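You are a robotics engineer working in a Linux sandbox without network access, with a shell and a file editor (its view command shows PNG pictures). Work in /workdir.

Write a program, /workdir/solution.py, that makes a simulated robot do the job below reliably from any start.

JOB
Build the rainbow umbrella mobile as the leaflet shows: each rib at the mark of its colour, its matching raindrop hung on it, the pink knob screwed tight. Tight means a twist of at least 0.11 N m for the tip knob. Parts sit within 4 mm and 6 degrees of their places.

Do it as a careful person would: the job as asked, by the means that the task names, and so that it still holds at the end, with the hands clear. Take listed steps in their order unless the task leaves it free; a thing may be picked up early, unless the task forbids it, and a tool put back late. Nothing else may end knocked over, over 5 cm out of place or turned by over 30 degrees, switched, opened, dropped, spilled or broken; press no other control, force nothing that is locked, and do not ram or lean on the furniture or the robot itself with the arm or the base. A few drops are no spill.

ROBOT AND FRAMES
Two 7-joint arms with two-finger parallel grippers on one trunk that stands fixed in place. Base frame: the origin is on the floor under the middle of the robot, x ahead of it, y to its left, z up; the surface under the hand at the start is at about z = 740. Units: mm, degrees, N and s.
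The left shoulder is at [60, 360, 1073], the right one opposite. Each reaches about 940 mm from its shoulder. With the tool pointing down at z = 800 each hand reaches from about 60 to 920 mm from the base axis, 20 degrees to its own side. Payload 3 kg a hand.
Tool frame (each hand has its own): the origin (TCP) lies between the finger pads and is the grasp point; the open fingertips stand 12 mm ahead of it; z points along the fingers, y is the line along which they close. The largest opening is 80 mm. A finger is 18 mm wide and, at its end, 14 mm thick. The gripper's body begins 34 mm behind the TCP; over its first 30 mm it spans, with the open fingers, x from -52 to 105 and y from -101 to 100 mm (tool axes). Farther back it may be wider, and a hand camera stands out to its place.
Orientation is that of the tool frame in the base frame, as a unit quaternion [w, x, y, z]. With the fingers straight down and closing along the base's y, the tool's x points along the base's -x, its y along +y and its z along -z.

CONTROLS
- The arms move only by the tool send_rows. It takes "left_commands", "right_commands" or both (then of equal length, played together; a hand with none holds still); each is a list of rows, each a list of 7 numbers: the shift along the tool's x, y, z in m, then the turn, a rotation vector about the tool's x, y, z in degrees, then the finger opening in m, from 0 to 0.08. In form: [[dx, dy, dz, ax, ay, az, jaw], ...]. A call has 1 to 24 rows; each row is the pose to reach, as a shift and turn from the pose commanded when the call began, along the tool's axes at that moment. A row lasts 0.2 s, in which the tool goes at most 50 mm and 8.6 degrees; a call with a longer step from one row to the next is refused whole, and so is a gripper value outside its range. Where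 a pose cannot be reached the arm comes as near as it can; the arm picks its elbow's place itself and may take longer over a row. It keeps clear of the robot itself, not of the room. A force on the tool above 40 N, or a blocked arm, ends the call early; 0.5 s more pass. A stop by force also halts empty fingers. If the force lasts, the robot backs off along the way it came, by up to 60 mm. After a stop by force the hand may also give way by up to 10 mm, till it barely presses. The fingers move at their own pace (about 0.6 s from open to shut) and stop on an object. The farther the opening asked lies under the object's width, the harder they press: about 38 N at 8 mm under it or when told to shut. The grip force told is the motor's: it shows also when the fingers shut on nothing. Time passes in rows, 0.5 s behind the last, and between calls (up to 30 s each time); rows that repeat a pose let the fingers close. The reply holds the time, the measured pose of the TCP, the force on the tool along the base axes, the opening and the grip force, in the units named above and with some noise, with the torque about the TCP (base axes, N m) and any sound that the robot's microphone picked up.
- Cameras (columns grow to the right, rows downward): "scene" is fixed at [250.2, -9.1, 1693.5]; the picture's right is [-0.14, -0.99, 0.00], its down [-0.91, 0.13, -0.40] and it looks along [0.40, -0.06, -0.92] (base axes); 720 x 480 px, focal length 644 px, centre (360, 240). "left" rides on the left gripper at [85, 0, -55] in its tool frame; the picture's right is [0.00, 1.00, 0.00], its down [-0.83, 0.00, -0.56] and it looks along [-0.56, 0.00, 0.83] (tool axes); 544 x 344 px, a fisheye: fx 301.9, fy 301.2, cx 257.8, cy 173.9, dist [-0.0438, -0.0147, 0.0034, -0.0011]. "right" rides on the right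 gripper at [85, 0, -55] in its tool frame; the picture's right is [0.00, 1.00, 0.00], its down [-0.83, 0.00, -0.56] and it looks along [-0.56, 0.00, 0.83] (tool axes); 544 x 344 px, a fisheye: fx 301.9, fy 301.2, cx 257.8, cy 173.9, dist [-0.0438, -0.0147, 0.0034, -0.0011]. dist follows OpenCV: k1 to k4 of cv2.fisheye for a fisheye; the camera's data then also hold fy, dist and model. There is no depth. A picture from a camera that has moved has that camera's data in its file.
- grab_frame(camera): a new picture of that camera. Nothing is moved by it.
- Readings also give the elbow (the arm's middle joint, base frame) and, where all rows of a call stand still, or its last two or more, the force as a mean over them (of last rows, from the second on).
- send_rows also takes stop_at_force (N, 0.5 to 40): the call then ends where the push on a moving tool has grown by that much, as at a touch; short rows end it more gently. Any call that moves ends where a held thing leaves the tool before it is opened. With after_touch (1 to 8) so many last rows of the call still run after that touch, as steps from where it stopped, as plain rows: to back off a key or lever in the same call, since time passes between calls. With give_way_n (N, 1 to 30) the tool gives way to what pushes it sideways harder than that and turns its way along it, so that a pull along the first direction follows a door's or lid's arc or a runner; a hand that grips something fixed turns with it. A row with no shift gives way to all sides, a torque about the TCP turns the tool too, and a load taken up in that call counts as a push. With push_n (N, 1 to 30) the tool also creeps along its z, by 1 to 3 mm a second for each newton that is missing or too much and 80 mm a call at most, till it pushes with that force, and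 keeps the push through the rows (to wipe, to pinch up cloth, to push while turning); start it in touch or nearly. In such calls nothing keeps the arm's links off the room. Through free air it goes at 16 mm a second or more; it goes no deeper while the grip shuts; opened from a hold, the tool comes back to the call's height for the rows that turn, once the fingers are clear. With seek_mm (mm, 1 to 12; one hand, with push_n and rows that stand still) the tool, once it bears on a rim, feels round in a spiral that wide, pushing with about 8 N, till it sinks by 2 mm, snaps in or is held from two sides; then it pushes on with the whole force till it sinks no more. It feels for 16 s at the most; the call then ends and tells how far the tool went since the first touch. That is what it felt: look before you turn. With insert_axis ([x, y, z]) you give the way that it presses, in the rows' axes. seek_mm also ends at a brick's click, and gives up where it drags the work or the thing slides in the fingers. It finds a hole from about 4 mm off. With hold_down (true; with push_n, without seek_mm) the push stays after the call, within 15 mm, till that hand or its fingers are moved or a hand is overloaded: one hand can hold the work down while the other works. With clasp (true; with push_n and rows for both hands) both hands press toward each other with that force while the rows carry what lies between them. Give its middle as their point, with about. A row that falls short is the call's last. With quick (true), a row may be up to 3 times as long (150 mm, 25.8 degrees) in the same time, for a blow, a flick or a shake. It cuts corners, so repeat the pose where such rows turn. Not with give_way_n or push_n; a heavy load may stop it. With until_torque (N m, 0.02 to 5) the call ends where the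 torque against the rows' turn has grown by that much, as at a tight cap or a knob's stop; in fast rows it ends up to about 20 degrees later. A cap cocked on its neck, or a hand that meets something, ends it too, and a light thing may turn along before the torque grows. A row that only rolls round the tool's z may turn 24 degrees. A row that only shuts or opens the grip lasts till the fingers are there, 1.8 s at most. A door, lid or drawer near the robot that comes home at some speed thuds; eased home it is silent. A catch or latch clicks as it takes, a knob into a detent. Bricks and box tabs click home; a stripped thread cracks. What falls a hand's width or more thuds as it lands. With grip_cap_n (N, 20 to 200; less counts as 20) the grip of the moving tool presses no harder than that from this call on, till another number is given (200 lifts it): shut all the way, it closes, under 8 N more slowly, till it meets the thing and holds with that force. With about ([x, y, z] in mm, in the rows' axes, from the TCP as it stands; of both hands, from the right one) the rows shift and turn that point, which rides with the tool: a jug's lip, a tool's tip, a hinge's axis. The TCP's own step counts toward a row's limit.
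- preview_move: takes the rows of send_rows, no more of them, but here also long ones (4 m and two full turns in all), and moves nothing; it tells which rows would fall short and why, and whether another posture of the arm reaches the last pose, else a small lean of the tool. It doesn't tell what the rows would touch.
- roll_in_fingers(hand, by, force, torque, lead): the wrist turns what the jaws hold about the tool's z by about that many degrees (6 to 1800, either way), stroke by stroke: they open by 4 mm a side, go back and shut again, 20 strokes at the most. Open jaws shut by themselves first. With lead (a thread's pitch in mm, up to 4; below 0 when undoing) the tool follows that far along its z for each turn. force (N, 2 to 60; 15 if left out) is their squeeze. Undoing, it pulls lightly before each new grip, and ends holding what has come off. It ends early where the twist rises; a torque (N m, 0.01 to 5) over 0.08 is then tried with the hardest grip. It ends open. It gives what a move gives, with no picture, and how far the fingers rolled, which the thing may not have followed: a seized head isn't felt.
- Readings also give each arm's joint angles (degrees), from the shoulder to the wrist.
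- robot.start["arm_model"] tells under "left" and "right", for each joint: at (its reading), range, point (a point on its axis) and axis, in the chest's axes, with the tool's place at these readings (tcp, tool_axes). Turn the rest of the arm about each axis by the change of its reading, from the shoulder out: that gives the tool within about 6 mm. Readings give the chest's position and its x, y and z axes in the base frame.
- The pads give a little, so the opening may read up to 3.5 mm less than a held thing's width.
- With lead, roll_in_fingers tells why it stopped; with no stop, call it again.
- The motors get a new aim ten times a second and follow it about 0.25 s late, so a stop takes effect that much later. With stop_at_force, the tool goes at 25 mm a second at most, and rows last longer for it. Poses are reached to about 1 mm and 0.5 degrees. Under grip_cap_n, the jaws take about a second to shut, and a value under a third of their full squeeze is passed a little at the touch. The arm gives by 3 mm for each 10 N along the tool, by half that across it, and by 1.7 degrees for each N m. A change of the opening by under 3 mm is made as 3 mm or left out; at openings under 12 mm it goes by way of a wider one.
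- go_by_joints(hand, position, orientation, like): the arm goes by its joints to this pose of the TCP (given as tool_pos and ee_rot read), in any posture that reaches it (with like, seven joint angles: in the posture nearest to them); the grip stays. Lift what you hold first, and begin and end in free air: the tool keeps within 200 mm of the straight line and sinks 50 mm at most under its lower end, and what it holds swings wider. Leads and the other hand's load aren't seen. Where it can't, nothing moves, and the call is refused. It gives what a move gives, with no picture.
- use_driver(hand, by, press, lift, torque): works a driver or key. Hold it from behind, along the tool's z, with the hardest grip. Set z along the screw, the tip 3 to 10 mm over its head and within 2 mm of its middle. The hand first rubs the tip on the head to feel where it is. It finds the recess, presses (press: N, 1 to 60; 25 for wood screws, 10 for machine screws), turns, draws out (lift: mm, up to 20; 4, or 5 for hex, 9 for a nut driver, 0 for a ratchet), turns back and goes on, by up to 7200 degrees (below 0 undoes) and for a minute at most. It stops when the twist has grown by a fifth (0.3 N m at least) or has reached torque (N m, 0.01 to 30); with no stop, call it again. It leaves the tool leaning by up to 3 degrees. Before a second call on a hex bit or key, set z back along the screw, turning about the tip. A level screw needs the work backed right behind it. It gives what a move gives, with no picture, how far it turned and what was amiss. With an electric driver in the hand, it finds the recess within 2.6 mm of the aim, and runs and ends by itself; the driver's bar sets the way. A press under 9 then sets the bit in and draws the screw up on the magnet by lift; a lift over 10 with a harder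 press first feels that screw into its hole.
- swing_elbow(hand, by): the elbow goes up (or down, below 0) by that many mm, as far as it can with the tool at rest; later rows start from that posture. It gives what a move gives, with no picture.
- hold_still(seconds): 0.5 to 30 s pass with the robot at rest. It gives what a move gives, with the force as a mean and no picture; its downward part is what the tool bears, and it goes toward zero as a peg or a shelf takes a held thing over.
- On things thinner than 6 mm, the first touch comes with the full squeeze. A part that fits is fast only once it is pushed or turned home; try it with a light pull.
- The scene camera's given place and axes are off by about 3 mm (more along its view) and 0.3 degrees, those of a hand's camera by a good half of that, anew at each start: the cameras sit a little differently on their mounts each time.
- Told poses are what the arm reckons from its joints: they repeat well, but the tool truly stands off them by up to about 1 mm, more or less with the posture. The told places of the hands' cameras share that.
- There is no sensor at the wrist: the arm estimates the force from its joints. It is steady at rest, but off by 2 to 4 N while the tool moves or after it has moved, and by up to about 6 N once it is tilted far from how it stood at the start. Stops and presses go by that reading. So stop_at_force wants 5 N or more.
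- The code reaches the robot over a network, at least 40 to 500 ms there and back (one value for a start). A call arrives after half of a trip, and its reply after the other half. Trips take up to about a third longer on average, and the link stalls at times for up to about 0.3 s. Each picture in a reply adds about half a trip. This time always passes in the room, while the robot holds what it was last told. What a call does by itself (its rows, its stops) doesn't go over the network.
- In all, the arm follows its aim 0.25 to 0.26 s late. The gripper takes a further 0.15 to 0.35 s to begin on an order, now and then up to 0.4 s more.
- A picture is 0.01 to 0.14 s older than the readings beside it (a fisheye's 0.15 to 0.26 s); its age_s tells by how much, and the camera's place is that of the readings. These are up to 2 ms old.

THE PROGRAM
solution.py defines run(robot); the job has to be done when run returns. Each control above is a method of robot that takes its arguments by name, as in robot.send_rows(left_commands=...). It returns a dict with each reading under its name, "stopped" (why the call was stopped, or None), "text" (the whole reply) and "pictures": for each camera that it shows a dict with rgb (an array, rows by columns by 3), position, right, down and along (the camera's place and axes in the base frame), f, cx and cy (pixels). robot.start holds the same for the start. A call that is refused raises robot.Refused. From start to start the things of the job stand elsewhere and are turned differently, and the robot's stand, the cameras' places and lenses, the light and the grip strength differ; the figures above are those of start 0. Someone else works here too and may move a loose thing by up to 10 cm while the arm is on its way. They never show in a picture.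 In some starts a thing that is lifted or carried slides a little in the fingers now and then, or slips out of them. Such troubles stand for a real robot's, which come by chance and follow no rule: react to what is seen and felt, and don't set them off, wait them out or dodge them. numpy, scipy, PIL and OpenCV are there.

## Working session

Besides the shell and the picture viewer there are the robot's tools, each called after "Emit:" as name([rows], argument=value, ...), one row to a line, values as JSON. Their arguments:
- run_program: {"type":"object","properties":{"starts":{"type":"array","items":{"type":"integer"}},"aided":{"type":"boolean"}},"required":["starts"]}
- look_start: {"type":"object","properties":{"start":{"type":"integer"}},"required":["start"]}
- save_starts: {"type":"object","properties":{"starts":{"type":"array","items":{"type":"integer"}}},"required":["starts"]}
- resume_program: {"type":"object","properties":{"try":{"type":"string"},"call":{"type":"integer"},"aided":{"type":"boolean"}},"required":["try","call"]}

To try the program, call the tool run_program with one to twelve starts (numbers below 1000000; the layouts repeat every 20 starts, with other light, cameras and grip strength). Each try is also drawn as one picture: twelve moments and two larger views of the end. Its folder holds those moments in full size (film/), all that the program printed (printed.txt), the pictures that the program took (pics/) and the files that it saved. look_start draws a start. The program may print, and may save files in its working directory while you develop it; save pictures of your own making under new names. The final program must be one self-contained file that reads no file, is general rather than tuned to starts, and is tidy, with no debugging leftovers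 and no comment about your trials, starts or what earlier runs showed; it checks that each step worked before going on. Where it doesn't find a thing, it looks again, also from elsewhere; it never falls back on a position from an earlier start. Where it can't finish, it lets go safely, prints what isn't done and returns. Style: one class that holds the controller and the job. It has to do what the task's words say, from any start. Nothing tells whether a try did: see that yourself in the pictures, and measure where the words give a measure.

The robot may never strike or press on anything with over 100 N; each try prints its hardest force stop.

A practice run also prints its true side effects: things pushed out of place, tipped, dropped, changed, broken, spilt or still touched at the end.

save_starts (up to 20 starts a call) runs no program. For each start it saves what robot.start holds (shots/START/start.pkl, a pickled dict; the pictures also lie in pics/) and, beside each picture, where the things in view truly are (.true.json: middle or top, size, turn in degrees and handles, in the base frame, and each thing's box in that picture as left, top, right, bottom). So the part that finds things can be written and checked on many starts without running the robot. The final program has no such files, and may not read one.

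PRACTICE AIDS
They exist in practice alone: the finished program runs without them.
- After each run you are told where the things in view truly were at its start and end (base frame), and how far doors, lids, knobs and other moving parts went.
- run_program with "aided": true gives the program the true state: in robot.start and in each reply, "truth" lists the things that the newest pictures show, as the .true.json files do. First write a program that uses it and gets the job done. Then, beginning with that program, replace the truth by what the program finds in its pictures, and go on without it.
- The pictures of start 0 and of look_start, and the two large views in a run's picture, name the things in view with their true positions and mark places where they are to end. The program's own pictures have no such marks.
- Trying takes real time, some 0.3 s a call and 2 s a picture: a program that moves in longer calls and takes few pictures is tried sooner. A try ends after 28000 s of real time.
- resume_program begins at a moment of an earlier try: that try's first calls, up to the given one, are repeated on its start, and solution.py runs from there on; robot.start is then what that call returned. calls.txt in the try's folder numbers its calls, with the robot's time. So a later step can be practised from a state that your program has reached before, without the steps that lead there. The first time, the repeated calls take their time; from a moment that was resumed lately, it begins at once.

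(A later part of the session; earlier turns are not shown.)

```bash
cd /workdir; ls runs | tail -1; dev/L 040_start619 "=====" "NEVER" 140 | grep -v "picture\|go_b" | head -120
```

```text
040_start619
===== hang_raindrop green raindrop
#1 send r 16 p [ 553.6 -153. 965. ] F [ 0.4 -0.7 1.7] w 79.9 t 774.2 
#2 send r 16 p [ 492.2 -150.4 965.5] F [ 1.7 -0.4 0.6] w 79.9 t 778.0 
#4 send r 12 p [ 484.3 -201.2 964.7] F [ 0.2 -1.1 1.2] w 79.9 t 781.2 
#6 send r 12 p [ 533.2 -217.8 964.5] F [ 1.6 -0.9 0.6] w 79.9 t 784.4 
#8 send r 12 p [ 557.8 -172.3 965.1] F [ 1.5 -0.5 1.1] w 79.9 t 787.6 
#10 send r 5 p [546.5 -41.1 965.7] F [-0.1 0.2 2.5] w 38.9 t 803.5 
#12 send r 13 f8 p [548.8 -39.4 914.5] F [ 0.6 -0.6 1.6] w 38.9 t 807.1 
#13 send r 2 p [549. -40.1 914. ] F [ 1. -2.6 2.1] w 24.6 t 808.5 
#14 send r 4 p [548.3 -39.2 918.1] F [ 0.7 -0.3 -8.1] w 24.6 t 810.0 
#15 send r 14 f10 p [515.6 9.6 923.1] F [ 1.3 0.6 -7.6] w 24.6 t 813.4 
#16 send r 5 p [515.7 9.1 916. ] F [ 1.1 -0.1 -7.2] w 24.6 t 815.0 
#17 send r 2 p [515.8 9.2 916.3] F [1.3 0. 2.2] w 48.6 t 816.2 
#18 send r 7 p [516. 9. 976.2] F [ 1. -0.4 1.4] w 48.6 t 818.2 
PRINT green raindrop: the stand was in the way of the green raindrop
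#20 send r 16 p [503.3 -73.6 970.4] F [0.4 1. 2.3] w 79.4 t 822.5 
#21 send r 16 p [ 491.1 -150.5 964.5] F [0.7 0.2 1.2] w 79.4 t 826.3 
#23 send r 12 p [ 483.9 -200.8 965.1] F [ 0.2 -0.2 0.9] w 79.4 t 829.5 
#25 send r 12 p [ 532.5 -218.1 965.2] F [1.2 0.6 0.8] w 79.4 t 832.7 
#29 send r 12 p [ 557.1 -172.1 964.9] F [ 1.7 -1.2 2. ] w 79.4 t 838.5 
#31 send r 17 p [ 549.6 -173.9 962.2] F [1.4 0.4 0.4] w 0.0 t 850.1 
#32 send r 16 p [ 542.7 -175.4 959.8] F [2.4 0.1 1.2] w 0.0 t 854.0 
#34 send r 21 f8 p [ 542.8 -174.7 858.2] F [1.4 0.5 0.9] w 0.0 t 860.1 
#35 send r 20 f8 p [ 542.8 -175.2 766.6] F [1.2 0.6 1.2] w 0.0 t 864.7 
#36 send r 14 f6 p [ 542.3 -174.4 755.9] F [0.9 0.3 1.7] w 0.0 t 867.4 STOP the force on the tool changed by as much as was asked; the
#37 send r 9 {'push_n': 6.0} p [ 541.9 -163.4 756.1] F [ 0.7 -0.7 3.9] w 0.0 t 869.0 STOP the force on the tool passed its limit at 40 N (th
#38 send r 4 p [ 542.4 -163.4 776.3] F [ 1.1 -1.3 0.7] w 0.0 t 870.4 
PRINT green raindrop: the green raindrop had to be drawn into the open
#39 send r 2 p [ 542.4 -163.4 776.2] F [ 1.1 -1.3 0.6] w 8.1 t 871.6 
#40 send r 6 p [ 542.4 -163.1 805.5] F [1.4 1. 0.6] w 8.1 t 873.4 
#41 send r 15 p [ 541.9 -163.5 960.2] F [1.2 0.6 0.6] w 8.1 t 877.0 
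#42 send r 4 p [ 490.2 -121.6 965.4] F [ 0.9 -0.4 1. ] w 79.9 t 878.5 
#44 send r 12 p [ 485.8 -173.1 964.9] F [ 1. -0.9 1.5] w 79.9 t 881.7 
#46 send r 12 p [ 534.1 -187. 964.7] F [ 1.6 -0.1 1.2] w 79.9 t 884.9 
#48 send r 12 p [ 557.3 -139.7 964.9] F [ 1.6 -0.2 0.2] w 79.9 t 888.1 
#50 send r 17 p [ 550. -156. 962.8] F [ 1.3 -0.1 1.1] w 0.0 t 899.8 
#51 send r 17 p [ 543.4 -172.3 960.3] F [ 2. -0.3 1. ] w 0.0 t 903.8 
#52 send r 21 f8 p [ 543.8 -171.8 858.2] F [1.1 0. 1.8] w 0.0 t 908.6 
#53 send r 20 f8 p [ 544.2 -172.2 766.4] F [2.8 0.7 0.8] w 0.0 t 913.2 
#54 send r 14 f6 p [ 543.8 -171.9 755.6] F [ 2.1 -0.2 2.1] w 0.0 t 915.9 STOP the force on the tool changed by as much as was asked; the
#55 send r 9 {'push_n': 6.0} p [ 544.8 -162.1 756. ] F [1.9 0.2 1.6] w 6.5 t 917.3 STOP the force on the tool passed its limit at 40 N (the 
#56 send r 4 p [ 544.3 -162.3 775.6] F [ 1. -1.1 1.5] w 0.0 t 918.7 
PRINT green raindrop: the green raindrop had to be drawn into the open
#57 send r 2 p [ 544.4 -162.2 775.6] F [ 0.9 -1.2 1.5] w 8.1 t 920.1 
#58 send r 6 p [ 544.1 -162.2 805.7] F [ 0.2 -0.8 2.2] w 8.1 t 922.0 
#59 send r 15 p [ 544.4 -162.7 960.1] F [1. 0.5 2. ] w 8.1 t 925.6 
#60 send r 4 p [ 491.3 -118.4 964.6] F [ 0.8 -0.3 1.3] w 79.9 t 927.0 
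#62 send r 12 p [ 486.2 -169.7 965.2] F [2.1 0.1 1.4] w 79.9 t 930.2 
#64 send r 12 p [ 535.7 -183.4 964.7] F [ 1. -0.3 1.1] w 79.9 t 933.5 
#66 send r 12 p [ 557.5 -135.6 965.6] F [0.2 0.4 1.3] w 79.9 t 936.7 
#68 send r 12 p [ 543.8 -169.6 959.6] F [0.7 0.7 1.8] w 0.0 t 947.0 
#69 send r 21 f8 p [ 543.9 -169.9 857.6] F [ 1.3 -0.5 1.1] w 0.0 t 951.8 
#70 send r 20 f8 p [ 543.9 -170.4 766.5] F [ 1.6 -0.6 1.2] w 0.0 t 956.4 
#71 send r 14 f6 p [ 544.1 -169.9 756. ] F [ 1.2 1. -0.1] w 0.0 t 959.2 STOP the force on the tool changed by as much as was asked; the
#72 send r 9 {'push_n': 6.0} p [ 540.9 -164.7 756.1] F [ 1.4 -1. 2.3] w 0.0 t 960.6 STOP the force on the tool passed its limit at 40 N (the
#73 send r 4 p [ 541.7 -164.6 776. ] F [ 0.9 -0.7 0.6] w 0.0 t 962.0 
PRINT green raindrop: the green raindrop had to be drawn into the open
#74 send r 2 p [ 541.7 -164.6 776. ] F [ 0.9 -0.7 0.6] w 8.1 t 963.4 
#75 send r 6 p [ 540.7 -163.9 805.3] F [0.8 0. 1.1] w 8.1 t 965.3 
#76 send r 15 p [ 540.6 -164.4 960.8] F [0.7 0.4 0.7] w 8.1 t 968.9 
#77 send r 12 p [ 505.2 -141. 963.2] F [1. 1. 2.3] w 79.9 t 972.1 
#78 send r 11 p [ 475.9 -120.9 965.1] F [ 0.9 -0.9 0.9] w 79.9 t 974.9 
#80 send r 12 p [ 472.6 -171.9 964.4] F [0.1 0.1 1.4] w 79.9 t 978.1 
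#82 send r 12 p [ 522. -184.4 965.1] F [0.3 1.3 0.9] w 79.9 t 981.3 
#86 send r 12 p [ 542.7 -138.1 964.8] F [0.9 0.9 1.2] w 79.9 t 987.3 
#88 send r 15 p [ 544.6 -168.5 960.5] F [0.6 0.5 0.7] w 0.0 t 998.5 
#90 send r 21 f8 p [ 544.2 -167.9 859. ] F [1.7 0.2 1.9] w 0.0 t 1004.7 
#91 send r 20 f8 p [ 543.8 -168.2 766.8] F [0.2 0.3 1.4] w 0.0 t 1009.3 
#92 send r 14 f6 p [ 543.8 -167.6 755.8] F [ 0.6 -0.2 1.7] w 0.0 t 1012.0 STOP the force on the tool changed by as much as was asked; the
#93 send r 15 {'push_n': 6.0} p [ 495.7 -140.3 755.7] F [ 2.4 -0.9 5.2] w 0.0 t 1015.7 
#94 send r 4 p [ 495.9 -140.1 774.4] F [ 0.4 0.5 -0.5] w 0.0 t 1017.1 
PRINT green raindrop: the green raindrop had to be drawn into the open
#95 send r 2 p [ 495.9 -140.2 774.3] F [ 0.5 0.4 -0.5] w 8.1 t 1018.5 
#96 send r 6 p [ 496.1 -140. 804.6] F [1.2 0.7 0.3] w 8.1 t 1020.3 
#97 send r 15 p [ 495.1 -139.7 960.3] F [ 1.5 -0.5 0. ] w 8.1 t 1023.9 
#98 send r 19 p [ 441.8 -118.8 964.3] F [ 1.4 -0.2 0.7] w 79.7 t 1028.4 
#100 send r 12 p [ 440.4 -170. 964.9] F [ 2.2 -0.8 0.3] w 79.7 t 1031.6 
#102 send r 12 p [ 490.2 -181.5 964.7] F [1.5 0.6 0.8] w 79.7 t 1034.8 
#104 send r 12 p [ 510. -133.6 965.2] F [0.1 0. 1.8] w 79.7 t 1038.0 
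#106 send r 14 p [ 488.4 -253.7 1027.7] F [ 1. -0.1 0.7] w 79.7 t 1045.2 
#107 send r 13 p [ 469.8 -355.8 1080.7] F [1.3 0.3 0.7] w 79.7 t 1048.5 
#108 send l 12 p [515.1 10. 963.8] F [-0.3 0.8 1.1] w 38.6 t 1051.5 
#110 send l 12 f8 p [516.2 9.2 915.2] F [ 0.4 -0.9 1.4] w 38.6 t 1055.0 
#111 send l 2 p [516.3 8.6 915.4] F [-0.1 -1.4 0. ] w 24.8 t 1056.5 
#112 send l 4 p [516.1 9.2 919.4] F [ 0.7 0.5 -8.5] w 24.8 t 1057.9 
#113 send l 10 f10 p [515.2 48.9 923.5] F [-1.4 1.1 -9.6] w 24.8 t 1060.5 
#114 send l 5 p [515.1 49.2 916.6] F [-1.5 -1.1 -7.6] w 24.8 t 1062.2 
#115 send l 2 p [515.3 49.2 916.9] F [ 1.4 -0.4 -0.1] w 48.9 t 1063.4 
#116 send l 7 p [515. 48.9 976.7] F [-0.4 -1.5 -0.1] w 48.9 t 1065.4 
PRINT green raindrop: the stand was in the way of the green raindrop
#118 send l 11 p [ 341. 340.7 1129.9] F [-0.7 -0.3 -0.2] w 48.9 t 1068.7 
#119 send r 8 p [ 477.2 -132.7 963.9] F [0.9 0.1 1.4] w 79.7 t 1070.9 
#122 send r 12 p [ 472.2 -183.2 965.1] F [ 1.4 -0.9 0.6] w 79.7 t 1075.4 
#124 send r 12 p [ 522.8 -198.1 965. ] F [2.2 0.2 1.2] w 79.7 t 1078.6 
#126 send r 12 p [ 544.7 -151. 965.5] F [ 0.8 -0.4 1.4] w 79.7 t 1081.8 
#128 send r 5 p [ 532.2 -155.3 959.8] F [ 1.5 0. -0.5] w 49.7 t 1086.6 
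#129 send r 17 f8 p [ 531.8 -154.9 878.9] F [0.6 0.3 0.8] w 49.7 t 1090.6 
#130 send r 17 f8 p [ 532.1 -155.2 802.2] F [2. 1.4 1. ] w 49.7 t 1094.7 
#132 send r 11 f8 p [ 532.9 -155.3 760.1] F [1.5 0.1 1.2] w 49.7 t 1097.7 
#133 send r 13 f7 p [ 533.2 -155.4 752. ] F [ 1. 1. -0.4] w 49.7 t 1100.3 STOP the force on the tool changed by as much as was asked; the
#134 send r 2 p [ 532.3 -155.3 752. ] F [-0.2 1.2 0.2] w 34.8 t 1102.3 
#135 send r 4 p [ 531.9 -155.3 776.6] F [0.4 0.6 1.3] w 34.8 t 1103.7 
#136 send r 7 p [ 533. -155.7 960.7] F [ 1. -0.5 0.9] w 34.8 t 1105.7 
#137 send r 20 p [ 550. -35.8 1038.7] F [ 1.3 0.1 -0.7] w 34.8 t 1110.4 
#138 send l 11 p [ 550.5 50.5 1109.8] F [-0.2 0.2 4.1] w 25.9 t 1113.4 
#140 send l 13 f8 p [ 545.6 13. 1075.4] F [0.1 0.7 2.7] w 25.9 t 1116.9 
#141 send l 2 p [ 545.4 13.1 1075.3] F [-1.7 0.2 2.2] w 3.8 t 1118.3 
#142 send r 2 p [ 550.4 -35.5 1039.7] F [1.4 0.2 1.5] w 48.9 t 1119.7 
#143 send r 7 p [ 550.6 -78.1 1081.7] F [0.8 0.4 1. ] w 48.9 t 1121.7 
#144 send r 11 p [ 507.8 -223.6 1080.3] F [ 2.2 -0.2 0.3] w 48.9 t 1124.6 
#145 send r 11 p [ 469.1 -355.2 1079.3] F [1.1 0. 0.4] w 48.9 t 1127.4 
#146 send l 9 p [ 550.1 84. 1025. ] F [1.6 0.8 1.7] w 3.8 t 1129.8 
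#147 send l 3 p [ 549.8 84.1 1019.6] F [ 1.8 -0.3 0.9] w 3.8 t 1131.0 
#148 send r 18 p [ 535.8 -80.8 1095.7] F [2.7 0.8 0.4] w 48.9 t 1135.3 
#150 send r 18 p [ 469.3 -356.3 1079.4] F [1.4 1. 1.1] w 48.9 t 1139.7 
 far end [-1.28 -0. -0.7 ]
PRINT green raindrop: there is no way to take the stand
PRINT RESULT green raindrop False
===== leave hands
#152 send l 13 p [ 635.1 160.7 1020.5] F [ 0.3 -0.5 0.2] w 3.8 t 1143.2 
```

```bash
cd /workdir; wc -l src/*.py; cat dev/mk.sh; ls dev; ls tries 2>/dev/null | tail -5; ls
```

```text
  254 src/1_geometry.py
  338 src/2_vision.py
 1122 src/3_job.py
 1714 total
#!/bin/bash
# mk.sh [experiment files]: dev build
cd /workdir; cat src/*.py dev/hook.py "$@" > solution.py; python3 -c "import ast;ast.parse(open('solution.py').read())"
L
S
an.py
base.py
cal1.py
cal2.py
cases.py
dev.py
dr.py
ds.py
e1.py
e2.py
e3.py
e4.py
ed.py
el.py
f1.py
fe.py
fe2.py
fe3.py
fin.py
gb.py
geo.py
he.py
hook.py
j7.py
j8.py
jn.py
k1.py
k2.py
lay.py
mc.py
mc2.py
mk.sh
mont.py
o1.py
o2.py
off.py
ov.py
plan.py
ref1.py
ref2.py
ref3.py
ref4.py
ref5.py
restate.py
rg.py
rh.py
rp.py
rv.py
slides.py
sol021.py
src_v1
src_v2
t0.py
t1.py
t2.py
t3.py
t4.py
t5.py
th.py
tip.py
tr.py
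tu.py
x1.py
x10.py
x11.py
x12.py
x2.py
x3.py
x4.py
x5.py
x6.py
x7.py
x8.py
x9.py
xr.py
yw.py
dev
pics
runs
shots
solution.py
src
start0
v
```

```bash
cd /workdir; sed -n 1,420p src/3_job.py
```

```text
# ------------------------------------------------------------------ the job

HANDS = ("left", "right")
OTHER = {"left": "right", "right": "left"}
SIDE = {"left": 1.0, "right": -1.0}
SHOULDER = {"left": np.array([60.0, 360.0]), "right": np.array([60.0, -360.0])}
SHOULDER_HEIGHT = 1073.0
REACH = 722.0               # from a shoulder to its wrist
CLEAR_HEIGHT = 945.0        # above all that stands on the table
ELBOW_ROOM = 178.0          # round the stand's axis, for a hand beside the ribs
TIGHT = 0.11
PITCH = 1.2                 # of the stud's thread
FLAT = ("rib", "raindrop")
RIBS = [colour + " rib" for colour in COLOURS]
RAINDROPS = [colour + " raindrop" for colour in COLOURS]
FITTER = {"rib": "left", "raindrop": "right"}
MIDDLE = {"rib": (22.0, 0.0, 28.0), "raindrop": (0.0, 0.0, -25.0)}
WRIST_MIDDLE = -45.0        # of the last joint
NOTCH = shift(80.6, 0.0, -2.2)      # a hanging raindrop's hole, in its rib's frame
DROP_LEAN = 15.0            # outward, so that the inner finger clears the rib
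LET_GO = (-3.8, 0.4, 22.0)  # out, up and lean from which a raindrop settles in the middle of its notch
WAY_OFF = (-7.5, 0.0, 18.0)         # by which the parted fingers let it come upright without a swing
SAG = 1.5                   # of a rib in its slot
ASKEW = 4.8                 # a raindrop that hangs further from square is hung anew
GENTLY = {"speed": 25.0, "stop_at_force": 8.0}
TRIES = 8


# A grip: the tool in a part's frame, the width between the fingers, what can be done so and how
# much wider the fingers come. The part can be fitted as it is held, or passed to the other hand,
# or only laid out elsewhere.
Grip = namedtuple("Grip", "tool width use spare", defaults=[14.0])
FIT, PASS, LAY, USELESS = range(4)
SHUT = Grip(np.eye(4), 0.0, USELESS, 0.0)
TIPS = shift(z=10.5)        # where the fingers hold a flat part by its edges


class Trouble(Exception):
    """A step did not work; `missing` names a thing that has to be looked for."""

    def __init__(self, text, missing=None):
        super().__init__(text)
        self.missing = missing


class Blocked(Trouble):
    """A thing can't be taken as it lies."""


def kind_of(name):
    return name.split()[-1]


def rib_of(raindrop):
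    return raindrop.replace("raindrop", "rib")


def slot_pose(stand, colour):
    return stand @ turn(z=colour * SECTOR) @ shift(x=SLOT_RADIUS)


def upright(pose, height):
    return shift(*spot(pose)[:2], height) @ turn(z=bearing(pose[:3, 0]))


def levelled(pose, about):
    """The pose of a flat part, turned level about a point."""
    return turned(pose, least_turn(pose[:3, 1], (0, 0, np.sign(pose[2, 1]))), about)


def resting(item, pose):
    """The pose of a flat part made level where it nearly is, and lifted out of the table."""
    if abs(pose[2, 1]) > np.cos(np.radians(8.0)):
        pose = levelled(pose, carry(pose, item["shape"]["skin"].mean(0)))
    return shift(z=max(TABLE - carry(pose, item["shape"]["skin"])[:, 2].min(), 0.0)) @ pose


def by_edge(grip):
    """Whether a tool, given in a flat part's frame, stands square to that part."""
    return abs(grip[1, 2]) > 0.7


def face_grip(x, z, angle, camera=0, use=FIT):
    return Grip(shift(x, 0, z) @ turn(y=angle) @ turn(z=camera) @ turn(x=180), 4.0, use)


def edge_grips(x, z, width, angles, use):
    return [Grip(shift(x, 0, z) @ turn(y=angle) @ turn(z=side) @ turn(y=90) @ inv(TIPS), width, use)
            for angle in angles for side in (-90, 90)]


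def round_grips(height, width):
    return [Grip(shift(z=height) @ turn(z=angle) @ turn(x=180), width, FIT) for angle in range(0, 360, 15)]


GRIPS = {
    "rib": [Grip(shift(17, 0, 49 + 0.6 * abs(angle)) @ turn(x=180 + angle), 4.0, FIT) for angle in (0, -5, 5)],
    "raindrop": [face_grip(0, 35, 0, camera) for camera in (0, 180)],
    "ring": round_grips(14.5, 36.0),
    "knob": round_grips(16.0, 25.0),
}
# For parts that have fallen.
SPARE_GRIPS = {
    "rib": [face_grip(x, z, angle) for x, z in ((17, 49), (38, 43)) for angle in (-12, 12)]
    + [face_grip(x, z, angle, 180, PASS) for x, z, angle in ((-10, 12, -98), (-10, 8, -124), (-2, -9, -150))]
    + [face_grip(x, z, angle, camera, LAY) for camera in (0, 180)
       for x, z, angle in ((-6, 52, -30), (55, 33, 40), (86, 3, 100), (50, 5, 170), (0, -8, 200))]
    + edge_grips(0, -13, 12.0, (0, -10, 10), PASS) + edge_grips(0, -13, 12.0, (170, 180, 190), LAY)
    + edge_grips(18, 27.5, 55.0, (78, 90, 102, 258, 270, 282), LAY)
    + edge_grips(88, 4, 8.5, (70, 90, 110, 250, 270, 290), LAY),
    "raindrop": [face_grip(0, 33, angle, camera) for angle in (-12, 12) for camera in (0, 180)]
    + [face_grip(*arc(0, -27, 16, 90 - angle, 0, 1)[0], angle, 180 * (angle < 0), PASS)
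       for angle in (-150, -124, -98, 98, 124, 150)]
    + [face_grip(0, z, angle, camera, LAY) for camera in (0, 180) for z, angle in ((30, -60), (30, 60), (-43, 180))]
    + edge_grips(0, -27, 36.0, (0, -12, 12, -24, 24), PASS) + edge_grips(0, -27, 36.0, (160, 180, 200), LAY)
    + edge_grips(0, 10, 19.0, (0, -14, 14, 166, 180, 194), LAY),
}


def plumb(grip, pose):
    """What becomes of a grip on a fallen part at this pose when the hand stays upright."""
    tool = pose @ grip.tool
    tilt = least_turn(tool[:3, 2], (0, 0, -1))
    if norm(tilt) < 6.5:
        return grip
    if by_edge(grip.tool):
        about, skew, spare = spot(tool @ TIPS), norm(tilt), grip.spare
    else:
        about, skew, spare = spot(tool), abs(tilt @ tool[:3, 1]), grip.spare + 30.0 * abs(tool[2, 1])
    use = USELESS if norm(tilt) > 44.0 else LAY if skew > 14.0 else grip.use
    return Grip(inv(pose) @ turned(tool, tilt, about), grip.width, use, spare)


def room(tool, opening, points):
    """The least gap between points and the hand as it comes along its z."""
    points = carry(inv(tool), points)
    gaps = [np.maximum(low - [0, 0, 1000] - points, points - high) for _, low, high, _ in hand_shape(opening)["solids"]]
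    return min((norm(np.maximum(gap, 0), axis=1) + np.minimum(gap.max(1), 0)).min() for gap in gaps)


def apart(a, b):
    """The level distance between two poses."""
    return norm(spot(a)[:2] - spot(b)[:2])


class MobileBuilder:
    def __init__(self, robot):
        self.robot = robot
        self.readings = dict(robot.start)
        self.opening = {hand: 80.0 for hand in HANDS}
        self.mount = {}             # hand: the correction of its camera's place
        self.white = {}
        self.overviews = 0
        self.troubled = False
        self.things = {}
        self.racked = set()         # the flat parts that stand untouched in their racks
        self.lost = set()           # what has to be looked for before it is used
        self.held = {}              # hand: the name of what it holds, and the tool in that thing's frame
        self.grip = {}              # hand: the grip that it last shut with
        self.squeezed = {}          # hand: its width when its hold was last checked
        self.mounted = ["stand"]    # the stand and all that is on it
        self.area = None            # the cells of the table round the racks
        self.site = None            # where the mobile is built
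        self.vacated = {}           # hand: where its tool last took a part
        self.tried = Counter()      # the grips tried on parts that have gone astray

    # -------------------------------------------------------------- moving

    def tool(self, hand):
        w, x, y, z = self.readings[hand + "_ee_rot"]
        pose = shift(*self.readings[hand + "_tool_pos"])
        pose[:3, :3] = Rotation.from_quat([x, y, z, w]).as_matrix()
        return pose

    def width(self, hand):
        return self.readings[hand + "_grip_width"]

    def pose(self, name):
        return self.things[name]["pose"]

    def set_pose(self, name, pose):
        motion = pose @ inv(self.pose(name))
        for key in self.body(name):
            self.things[key]["pose"] = motion @ self.pose(key)

    def call(self, control, **arguments):
        reply = getattr(self.robot, control)(**arguments)
        self.readings.update(reply)
        for hand, (name, grip) in self.held.items():
            self.set_pose(name, self.tool(hand) @ inv(grip))
            if self.width(hand) < self.squeezed[hand] / 2:
                del self.held[hand]
                raise Trouble(f"the {name} has slipped out", name)
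        return reply

    def wrist(self, hand, pose):
        """The middle of the wrist's range at this place, as a turn about the vertical."""
        return bearing(spot(pose)[:2] - SHOULDER[hand]) - 50.0 * SIDE[hand]

    def yaw(self, hand, pose):
        return wrap(bearing(pose[:3, 1]) - 90.0, self.wrist(hand, pose))

    def strain(self, hand, pose):
        """Below 1 where the arm reaches a pose, and the smaller the more easily."""
        x, y, z = carry(inv(pose @ shift(z=-210.0)), [*SHOULDER[hand], SHOULDER_HEIGHT])
        return max(np.hypot(np.hypot(x, y) - 88.0, z) / REACH,
                   abs(self.yaw(hand, pose) - self.wrist(hand, pose)) / 157.0)

    def send(self, hand, poses, start=None, **options):
        """Plays poses as rows; tells whether they all ran."""
        start = self.tool(hand) if start is None else start
        rows = [[*(step[:3] / 1000), *step[3:], self.opening[hand] / 1000]
                for step in (untwist(inv(start) @ pose) for pose in poses)]
        reply = self.call("send_rows", **{hand + "_commands": np.array(rows).tolist()}, **options)
        miss = untwist(inv(poses[-1]) @ self.tool(hand))
        return not reply["stopped"] and norm(miss[:3]) < 12.0 and norm(miss[3:]) < 4.0

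    def leg(self, hand, start, goal, speed):
        """The poses of a straight move that eases in and out."""
        way, tilt = spot(goal) - spot(start), least_turn(start[:3, 2], goal[:3, 2])
        roll = wrap(untwist(inv(turn(*tilt) @ start) @ goal)[5], self.yaw(hand, start) - self.yaw(hand, goal))
        count = int(max(norm(way) / (0.2 * speed), (abs(roll) + norm(tilt)) / 8.2) + 2.0)
        pace = np.minimum(np.minimum(np.arange(1, count + 1), np.arange(count, 0, -1)) / 2.0, 1.0)
        return [shift(*(part * way)) @ turned(start, part * tilt, spot(start)) @ turn(z=part * roll)
                for part in np.cumsum(pace) / pace.sum()]

    def move(self, hand, *goals, speed=220.0, **options):
        """Goes through the goals on straight ways; tells whether the hand got there."""
        poses = [self.tool(hand)]
        for goal in goals:
            poses += self.leg(hand, poses[-1], goal, speed)
        poses.append(poses[-1])
        for chunk in np.array_split(np.arange(1, len(poses)), int(np.ceil((len(poses) - 1) / 21))):
            if not self.send(hand, [poses[k] for k in chunk], poses[chunk[0] - 1], **options):
                return False
        return True

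    def go(self, hand, *goals, **options):
        if not self.move(hand, *goals, **options):
            raise Trouble(f"the {hand} hand did not get where it should")

    def slide(self, hand, place, **options):
        """Shifts the held part to a place without turning it; tells whether it got there."""
        way = spot(place) - spot(self.pose(self.held[hand][0]))
        return self.move(hand, shift(*way) @ self.tool(hand), **options)

    def settle(self, hand, pose):
        """Brings the held part to a pose in free air and makes up for what the arm falls short."""
        self.go(hand, self.tool_for(hand, pose), **GENTLY)
        for _ in range(2):
            if norm(spot(pose) - spot(self.pose(self.held[hand][0]))) > 0.6:
                self.slide(hand, pose)

    def rise(self, hand, height):
        self.go(hand, self.tool(hand) @ shift(z=-height), speed=70.0)

    def over(self, hand, pose):
        """The pose lifted till the hand and its load clear all that is on the table."""
        points = [(0, 0, 15), (0, 102, -34), (0, -102, -34), (106, 0, -38)]
        if hand in self.held:
            name, grip = self.held[hand]
            points += list(carry(inv(grip), self.things[name]["shape"]["skin"])) * (kind_of(name) in FLAT)
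        return shift(z=max(CLEAR_HEIGHT - carry(pose, points)[:, 2].min(), 0.0)) @ pose

    def straighten(self, hand, may_rise=False):
        """Keeps the elbow in the arm's upright plane, away from the room to either side.

        An upper arm that stands upright can't be turned into that plane; raising the hand leans it back.
        """
        joints = self.readings[hand + "_joint angles"]
        if abs(joints[2]) > 15.0:
            rise = 11.0 * (joints[1] + 8.0) * (may_rise and abs(joints[1]) < 6.0)
            toward = bearing(spot(self.tool(hand) @ shift(z=-210.0))[:2] - SHOULDER[hand])
            self.call("go_by_joints", hand=hand, position=(spot(self.tool(hand)) + (0, 0, rise)).tolist(),
                      orientation=list(self.readings[hand + "_ee_rot"]),
                      like=[float(-SIDE[hand] * toward), joints[1], 0.0, *joints[3:]])

    def travel(self, hand, goal, opening=None, **descent):
        """Up, across and down; empty fingers take the opening once they are up."""
        for pose in (self.tool(hand), goal):
            corner = self.over(hand, pose)
            if norm(untwist(inv(self.tool(hand)) @ corner)) > 3.0:
                self.go(hand, corner)
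            self.straighten(hand, apart(corner, goal) > 100.0)
            if opening is not None and hand not in self.held:
                self.opening[hand] = opening
        if corner[2, 3] > goal[2, 3]:
            self.go(hand, goal, **descent)

    def rest(self, hand):
        right = -355.0 if self.site is None else self.site[1, 3] - 320.0
        return {"left": shift(340.0, 340.0, 1130.0), "right": shift(470.0, right, 1080.0)}[hand] @ DOWN

    def park(self, hand):
        if apart(self.tool(hand), self.rest(hand)) > 30.0:
            self.travel(hand, self.rest(hand))

    def roll(self, hand, angle):
        """Turns the hand about its own axis."""
        parts = (1 - np.cos(np.linspace(0.0, np.pi, int(abs(angle) / 12.0) + 5))) / 2
        if not self.send(hand, [self.tool(hand) @ turn(z=angle * part) for part in parts[1:]]):
            raise Trouble(f"the {hand} wrist did not turn")

    def set_fingers(self, hand, opening):
        self.opening[hand] = opening
        self.send(hand, [self.tool(hand)] * 2)

    def hold(self, hand, name):
        """Notes that the hand holds a thing, which the fingers have centred between them."""
        pose = inv(self.tool(hand)) @ self.pose(name)
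        if not by_edge(inv(pose)):
            normal = pose[:3, 1] if kind_of(name) in FLAT else unit(np.cross(pose[:3, 2], (1, 0, 0)))
            square = least_turn(normal, (0, np.sign(normal[1]), 0))
            pose = shift(y=-pose[1, 3]) @ turned(pose, square, spot(pose))
        self.held[hand], self.squeezed[hand] = (name, inv(pose)), self.width(hand)
        self.set_pose(name, self.tool(hand) @ pose)

    def holder(self, name):
        return next((hand for hand, (key, _) in self.held.items() if key == name), None)

    def release(self, hand, opening):
        self.held.pop(hand, None)
        self.set_fingers(hand, opening)

    def tool_for(self, hand, pose):
        """Where the tool has to be for the part that it holds to be at `pose`."""
        return pose @ self.held[hand][1]

    def skin(self, names):
        return np.vstack([carry(self.pose(name), self.things[name]["shape"]["skin"]) for name in names])

    def body(self, name):
        """The things that move with a thing."""
        return self.mounted if name == "stand" else [name]

    def surroundings(self, name):
        return self.skin([key for key in self.things if key not in self.body(name)])

    def overreach(self, pose):
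        """How far the hand goes behind the racks, where the leaflet leans back, or far to their sides."""
        x, y, z = carry(pose, [(0, 101, -36), (0, -101, -36), (106, 0, -38), (-53, 0, -42)]).T
        behind = x - self.pose("rib rack")[0, 3] - 0.65 * (z - TABLE) - 125.0
        right = self.pose("raindrop rack")[1, 3] - 240.0 - y
        left = np.minimum(y - self.pose("rib rack")[1, 3] - 150.0, TABLE + 150.0 - z)
        return max(behind.max(), right.max(), 5.0 * left.max(), 0.0)

    # -------------------------------------------------------------- seeing

    def look(self, hand):
        picture = self.call("grab_frame", camera=hand)["pictures"][hand]
        u, _, v = np.linalg.svd(np.array([picture["right"], picture["down"], picture["along"]]).T)
        told = shift(*picture["position"])
        told[:3, :3] = u @ v
        tool = told @ inv(CAMERA)
        if hand not in self.white:
            self.white[hand] = white_balance(picture["rgb"])
        return {"rgb": (picture["rgb"] / self.white[hand]).astype(np.float32),
                "pose": tool @ self.mount.get(hand, np.eye(4)) @ CAMERA, "tool": tool, "hand": hand,
                "opening": self.width(hand), "focal": np.array([picture["f"], picture["fy"]]),
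                "centre": np.array([picture["cx"], picture["cy"]]) - 0.5, "dist": list(picture["dist"]),
                "hands": [thing(hand_shape(self.width(h)), self.tool(h)) for h in HANDS]}

    def calibrate(self, hand, views):
        """Finds how the camera sits on the hand from the finger pads in its pictures."""
        own = [{**view, "pose": CAMERA, "hands": []} for view in views]
        motion, share, _ = fit(own, [thing(pads_shape(views[0]["opening"]), np.eye(4), DARK)],
                               [2, 2, 2, 0.2, 0.2, 0.2], reaches=(12, 8, 4, 2, 2), frame=shift(*spot(CAMERA)))
        if share < 0.5:
            raise Trouble(f"the {hand} camera does not show its fingers")
        self.mount[hand] = inv(motion)
        for view in views:
            view["pose"] = view["tool"] @ self.mount[hand] @ CAMERA

    def match(self, views, names, slack, guess=None, **options):
        """Fits known things as one body; gives the first one's pose, the share and the points found."""
        guess = self.pose(names[0]) if guess is None else guess
        step = guess @ inv(self.pose(names[0]))
        items = [{**self.things[name], "pose": step @ self.pose(name)} for name in names]
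        others = [item for name, item in self.things.items() if name not in names]
        motion, share, found = fit(views, items, slack, others, **options)
        return motion @ guess, share, found

    def locate(self, views, name, slack, least=0.6, **options):
        """Corrects the pose of a thing that is about where it is thought to be; tells whether it is."""
        pose, share, _ = self.match(views, self.body(name), slack, **options)
        if share > least:
            self.set_pose(name, pose)
        return share > least

    def find_rack(self, views, kind):
        best = 0.0, None, None
        for guess in rack_guesses(views, SHAPES[kind + " rack"]):
            parts = [thing(SHAPES[kind], guess @ place) for place in RACK_PLACES[kind]]
            votes = np.array([face_tones(views, part, [p for p in parts if p is not part]) for part in parts])
            for part, tone in zip(parts, linear_sum_assignment(-votes)[1]):
                part["tone"] = tone
            motion, share, _ = fit(views, parts, [6, 6, 0.01, 0.1, 0.1, 3], reaches=(8, 6, 4, 3, 2), frame=guess)
            if share > best[0]:
                best = share, motion @ guess, [{**part, "pose": motion @ part["pose"]} for part in parts]
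        share, rack, parts = best
        if share > 0.4:
            self.things[kind + " rack"] = thing(SHAPES[kind + " rack"], rack)
            for part in parts:
                self.things[f"{COLOURS[part['tone']]} {kind}"] = part
                self.racked.add(f"{COLOURS[part['tone']]} {kind}")
        return share > 0.4

    def find(self, views, name, least=0.55):
        """Searches all that the views show for a thing; tells whether it is there."""
        item = self.things.setdefault(name, thing(SHAPES[kind_of(name)], np.eye(4),
                                                  {"ring": DARK, "knob": PINK}.get(name)))
        names, slack, reaches = [name], [8, 8, 0.3, 0.1, 0.1, 0.1], (14, 9, 6, 4, 2.5, 2)
        if name == "stand":
            ribs = [self.things[key]["tone"] for key in self.mounted if kind_of(key) == "rib"]
            names, guesses, slack = self.mounted, stand_guesses(views, self.area, ribs), [*slack[:5], 6]
        elif kind_of(name) in FLAT:
            twins = [other for other in self.things.values() if other is not item and other["tone"] == item["tone"]]
            guesses = [item["pose"], *tumbled_guesses(views, item, twins, self.area)]
```

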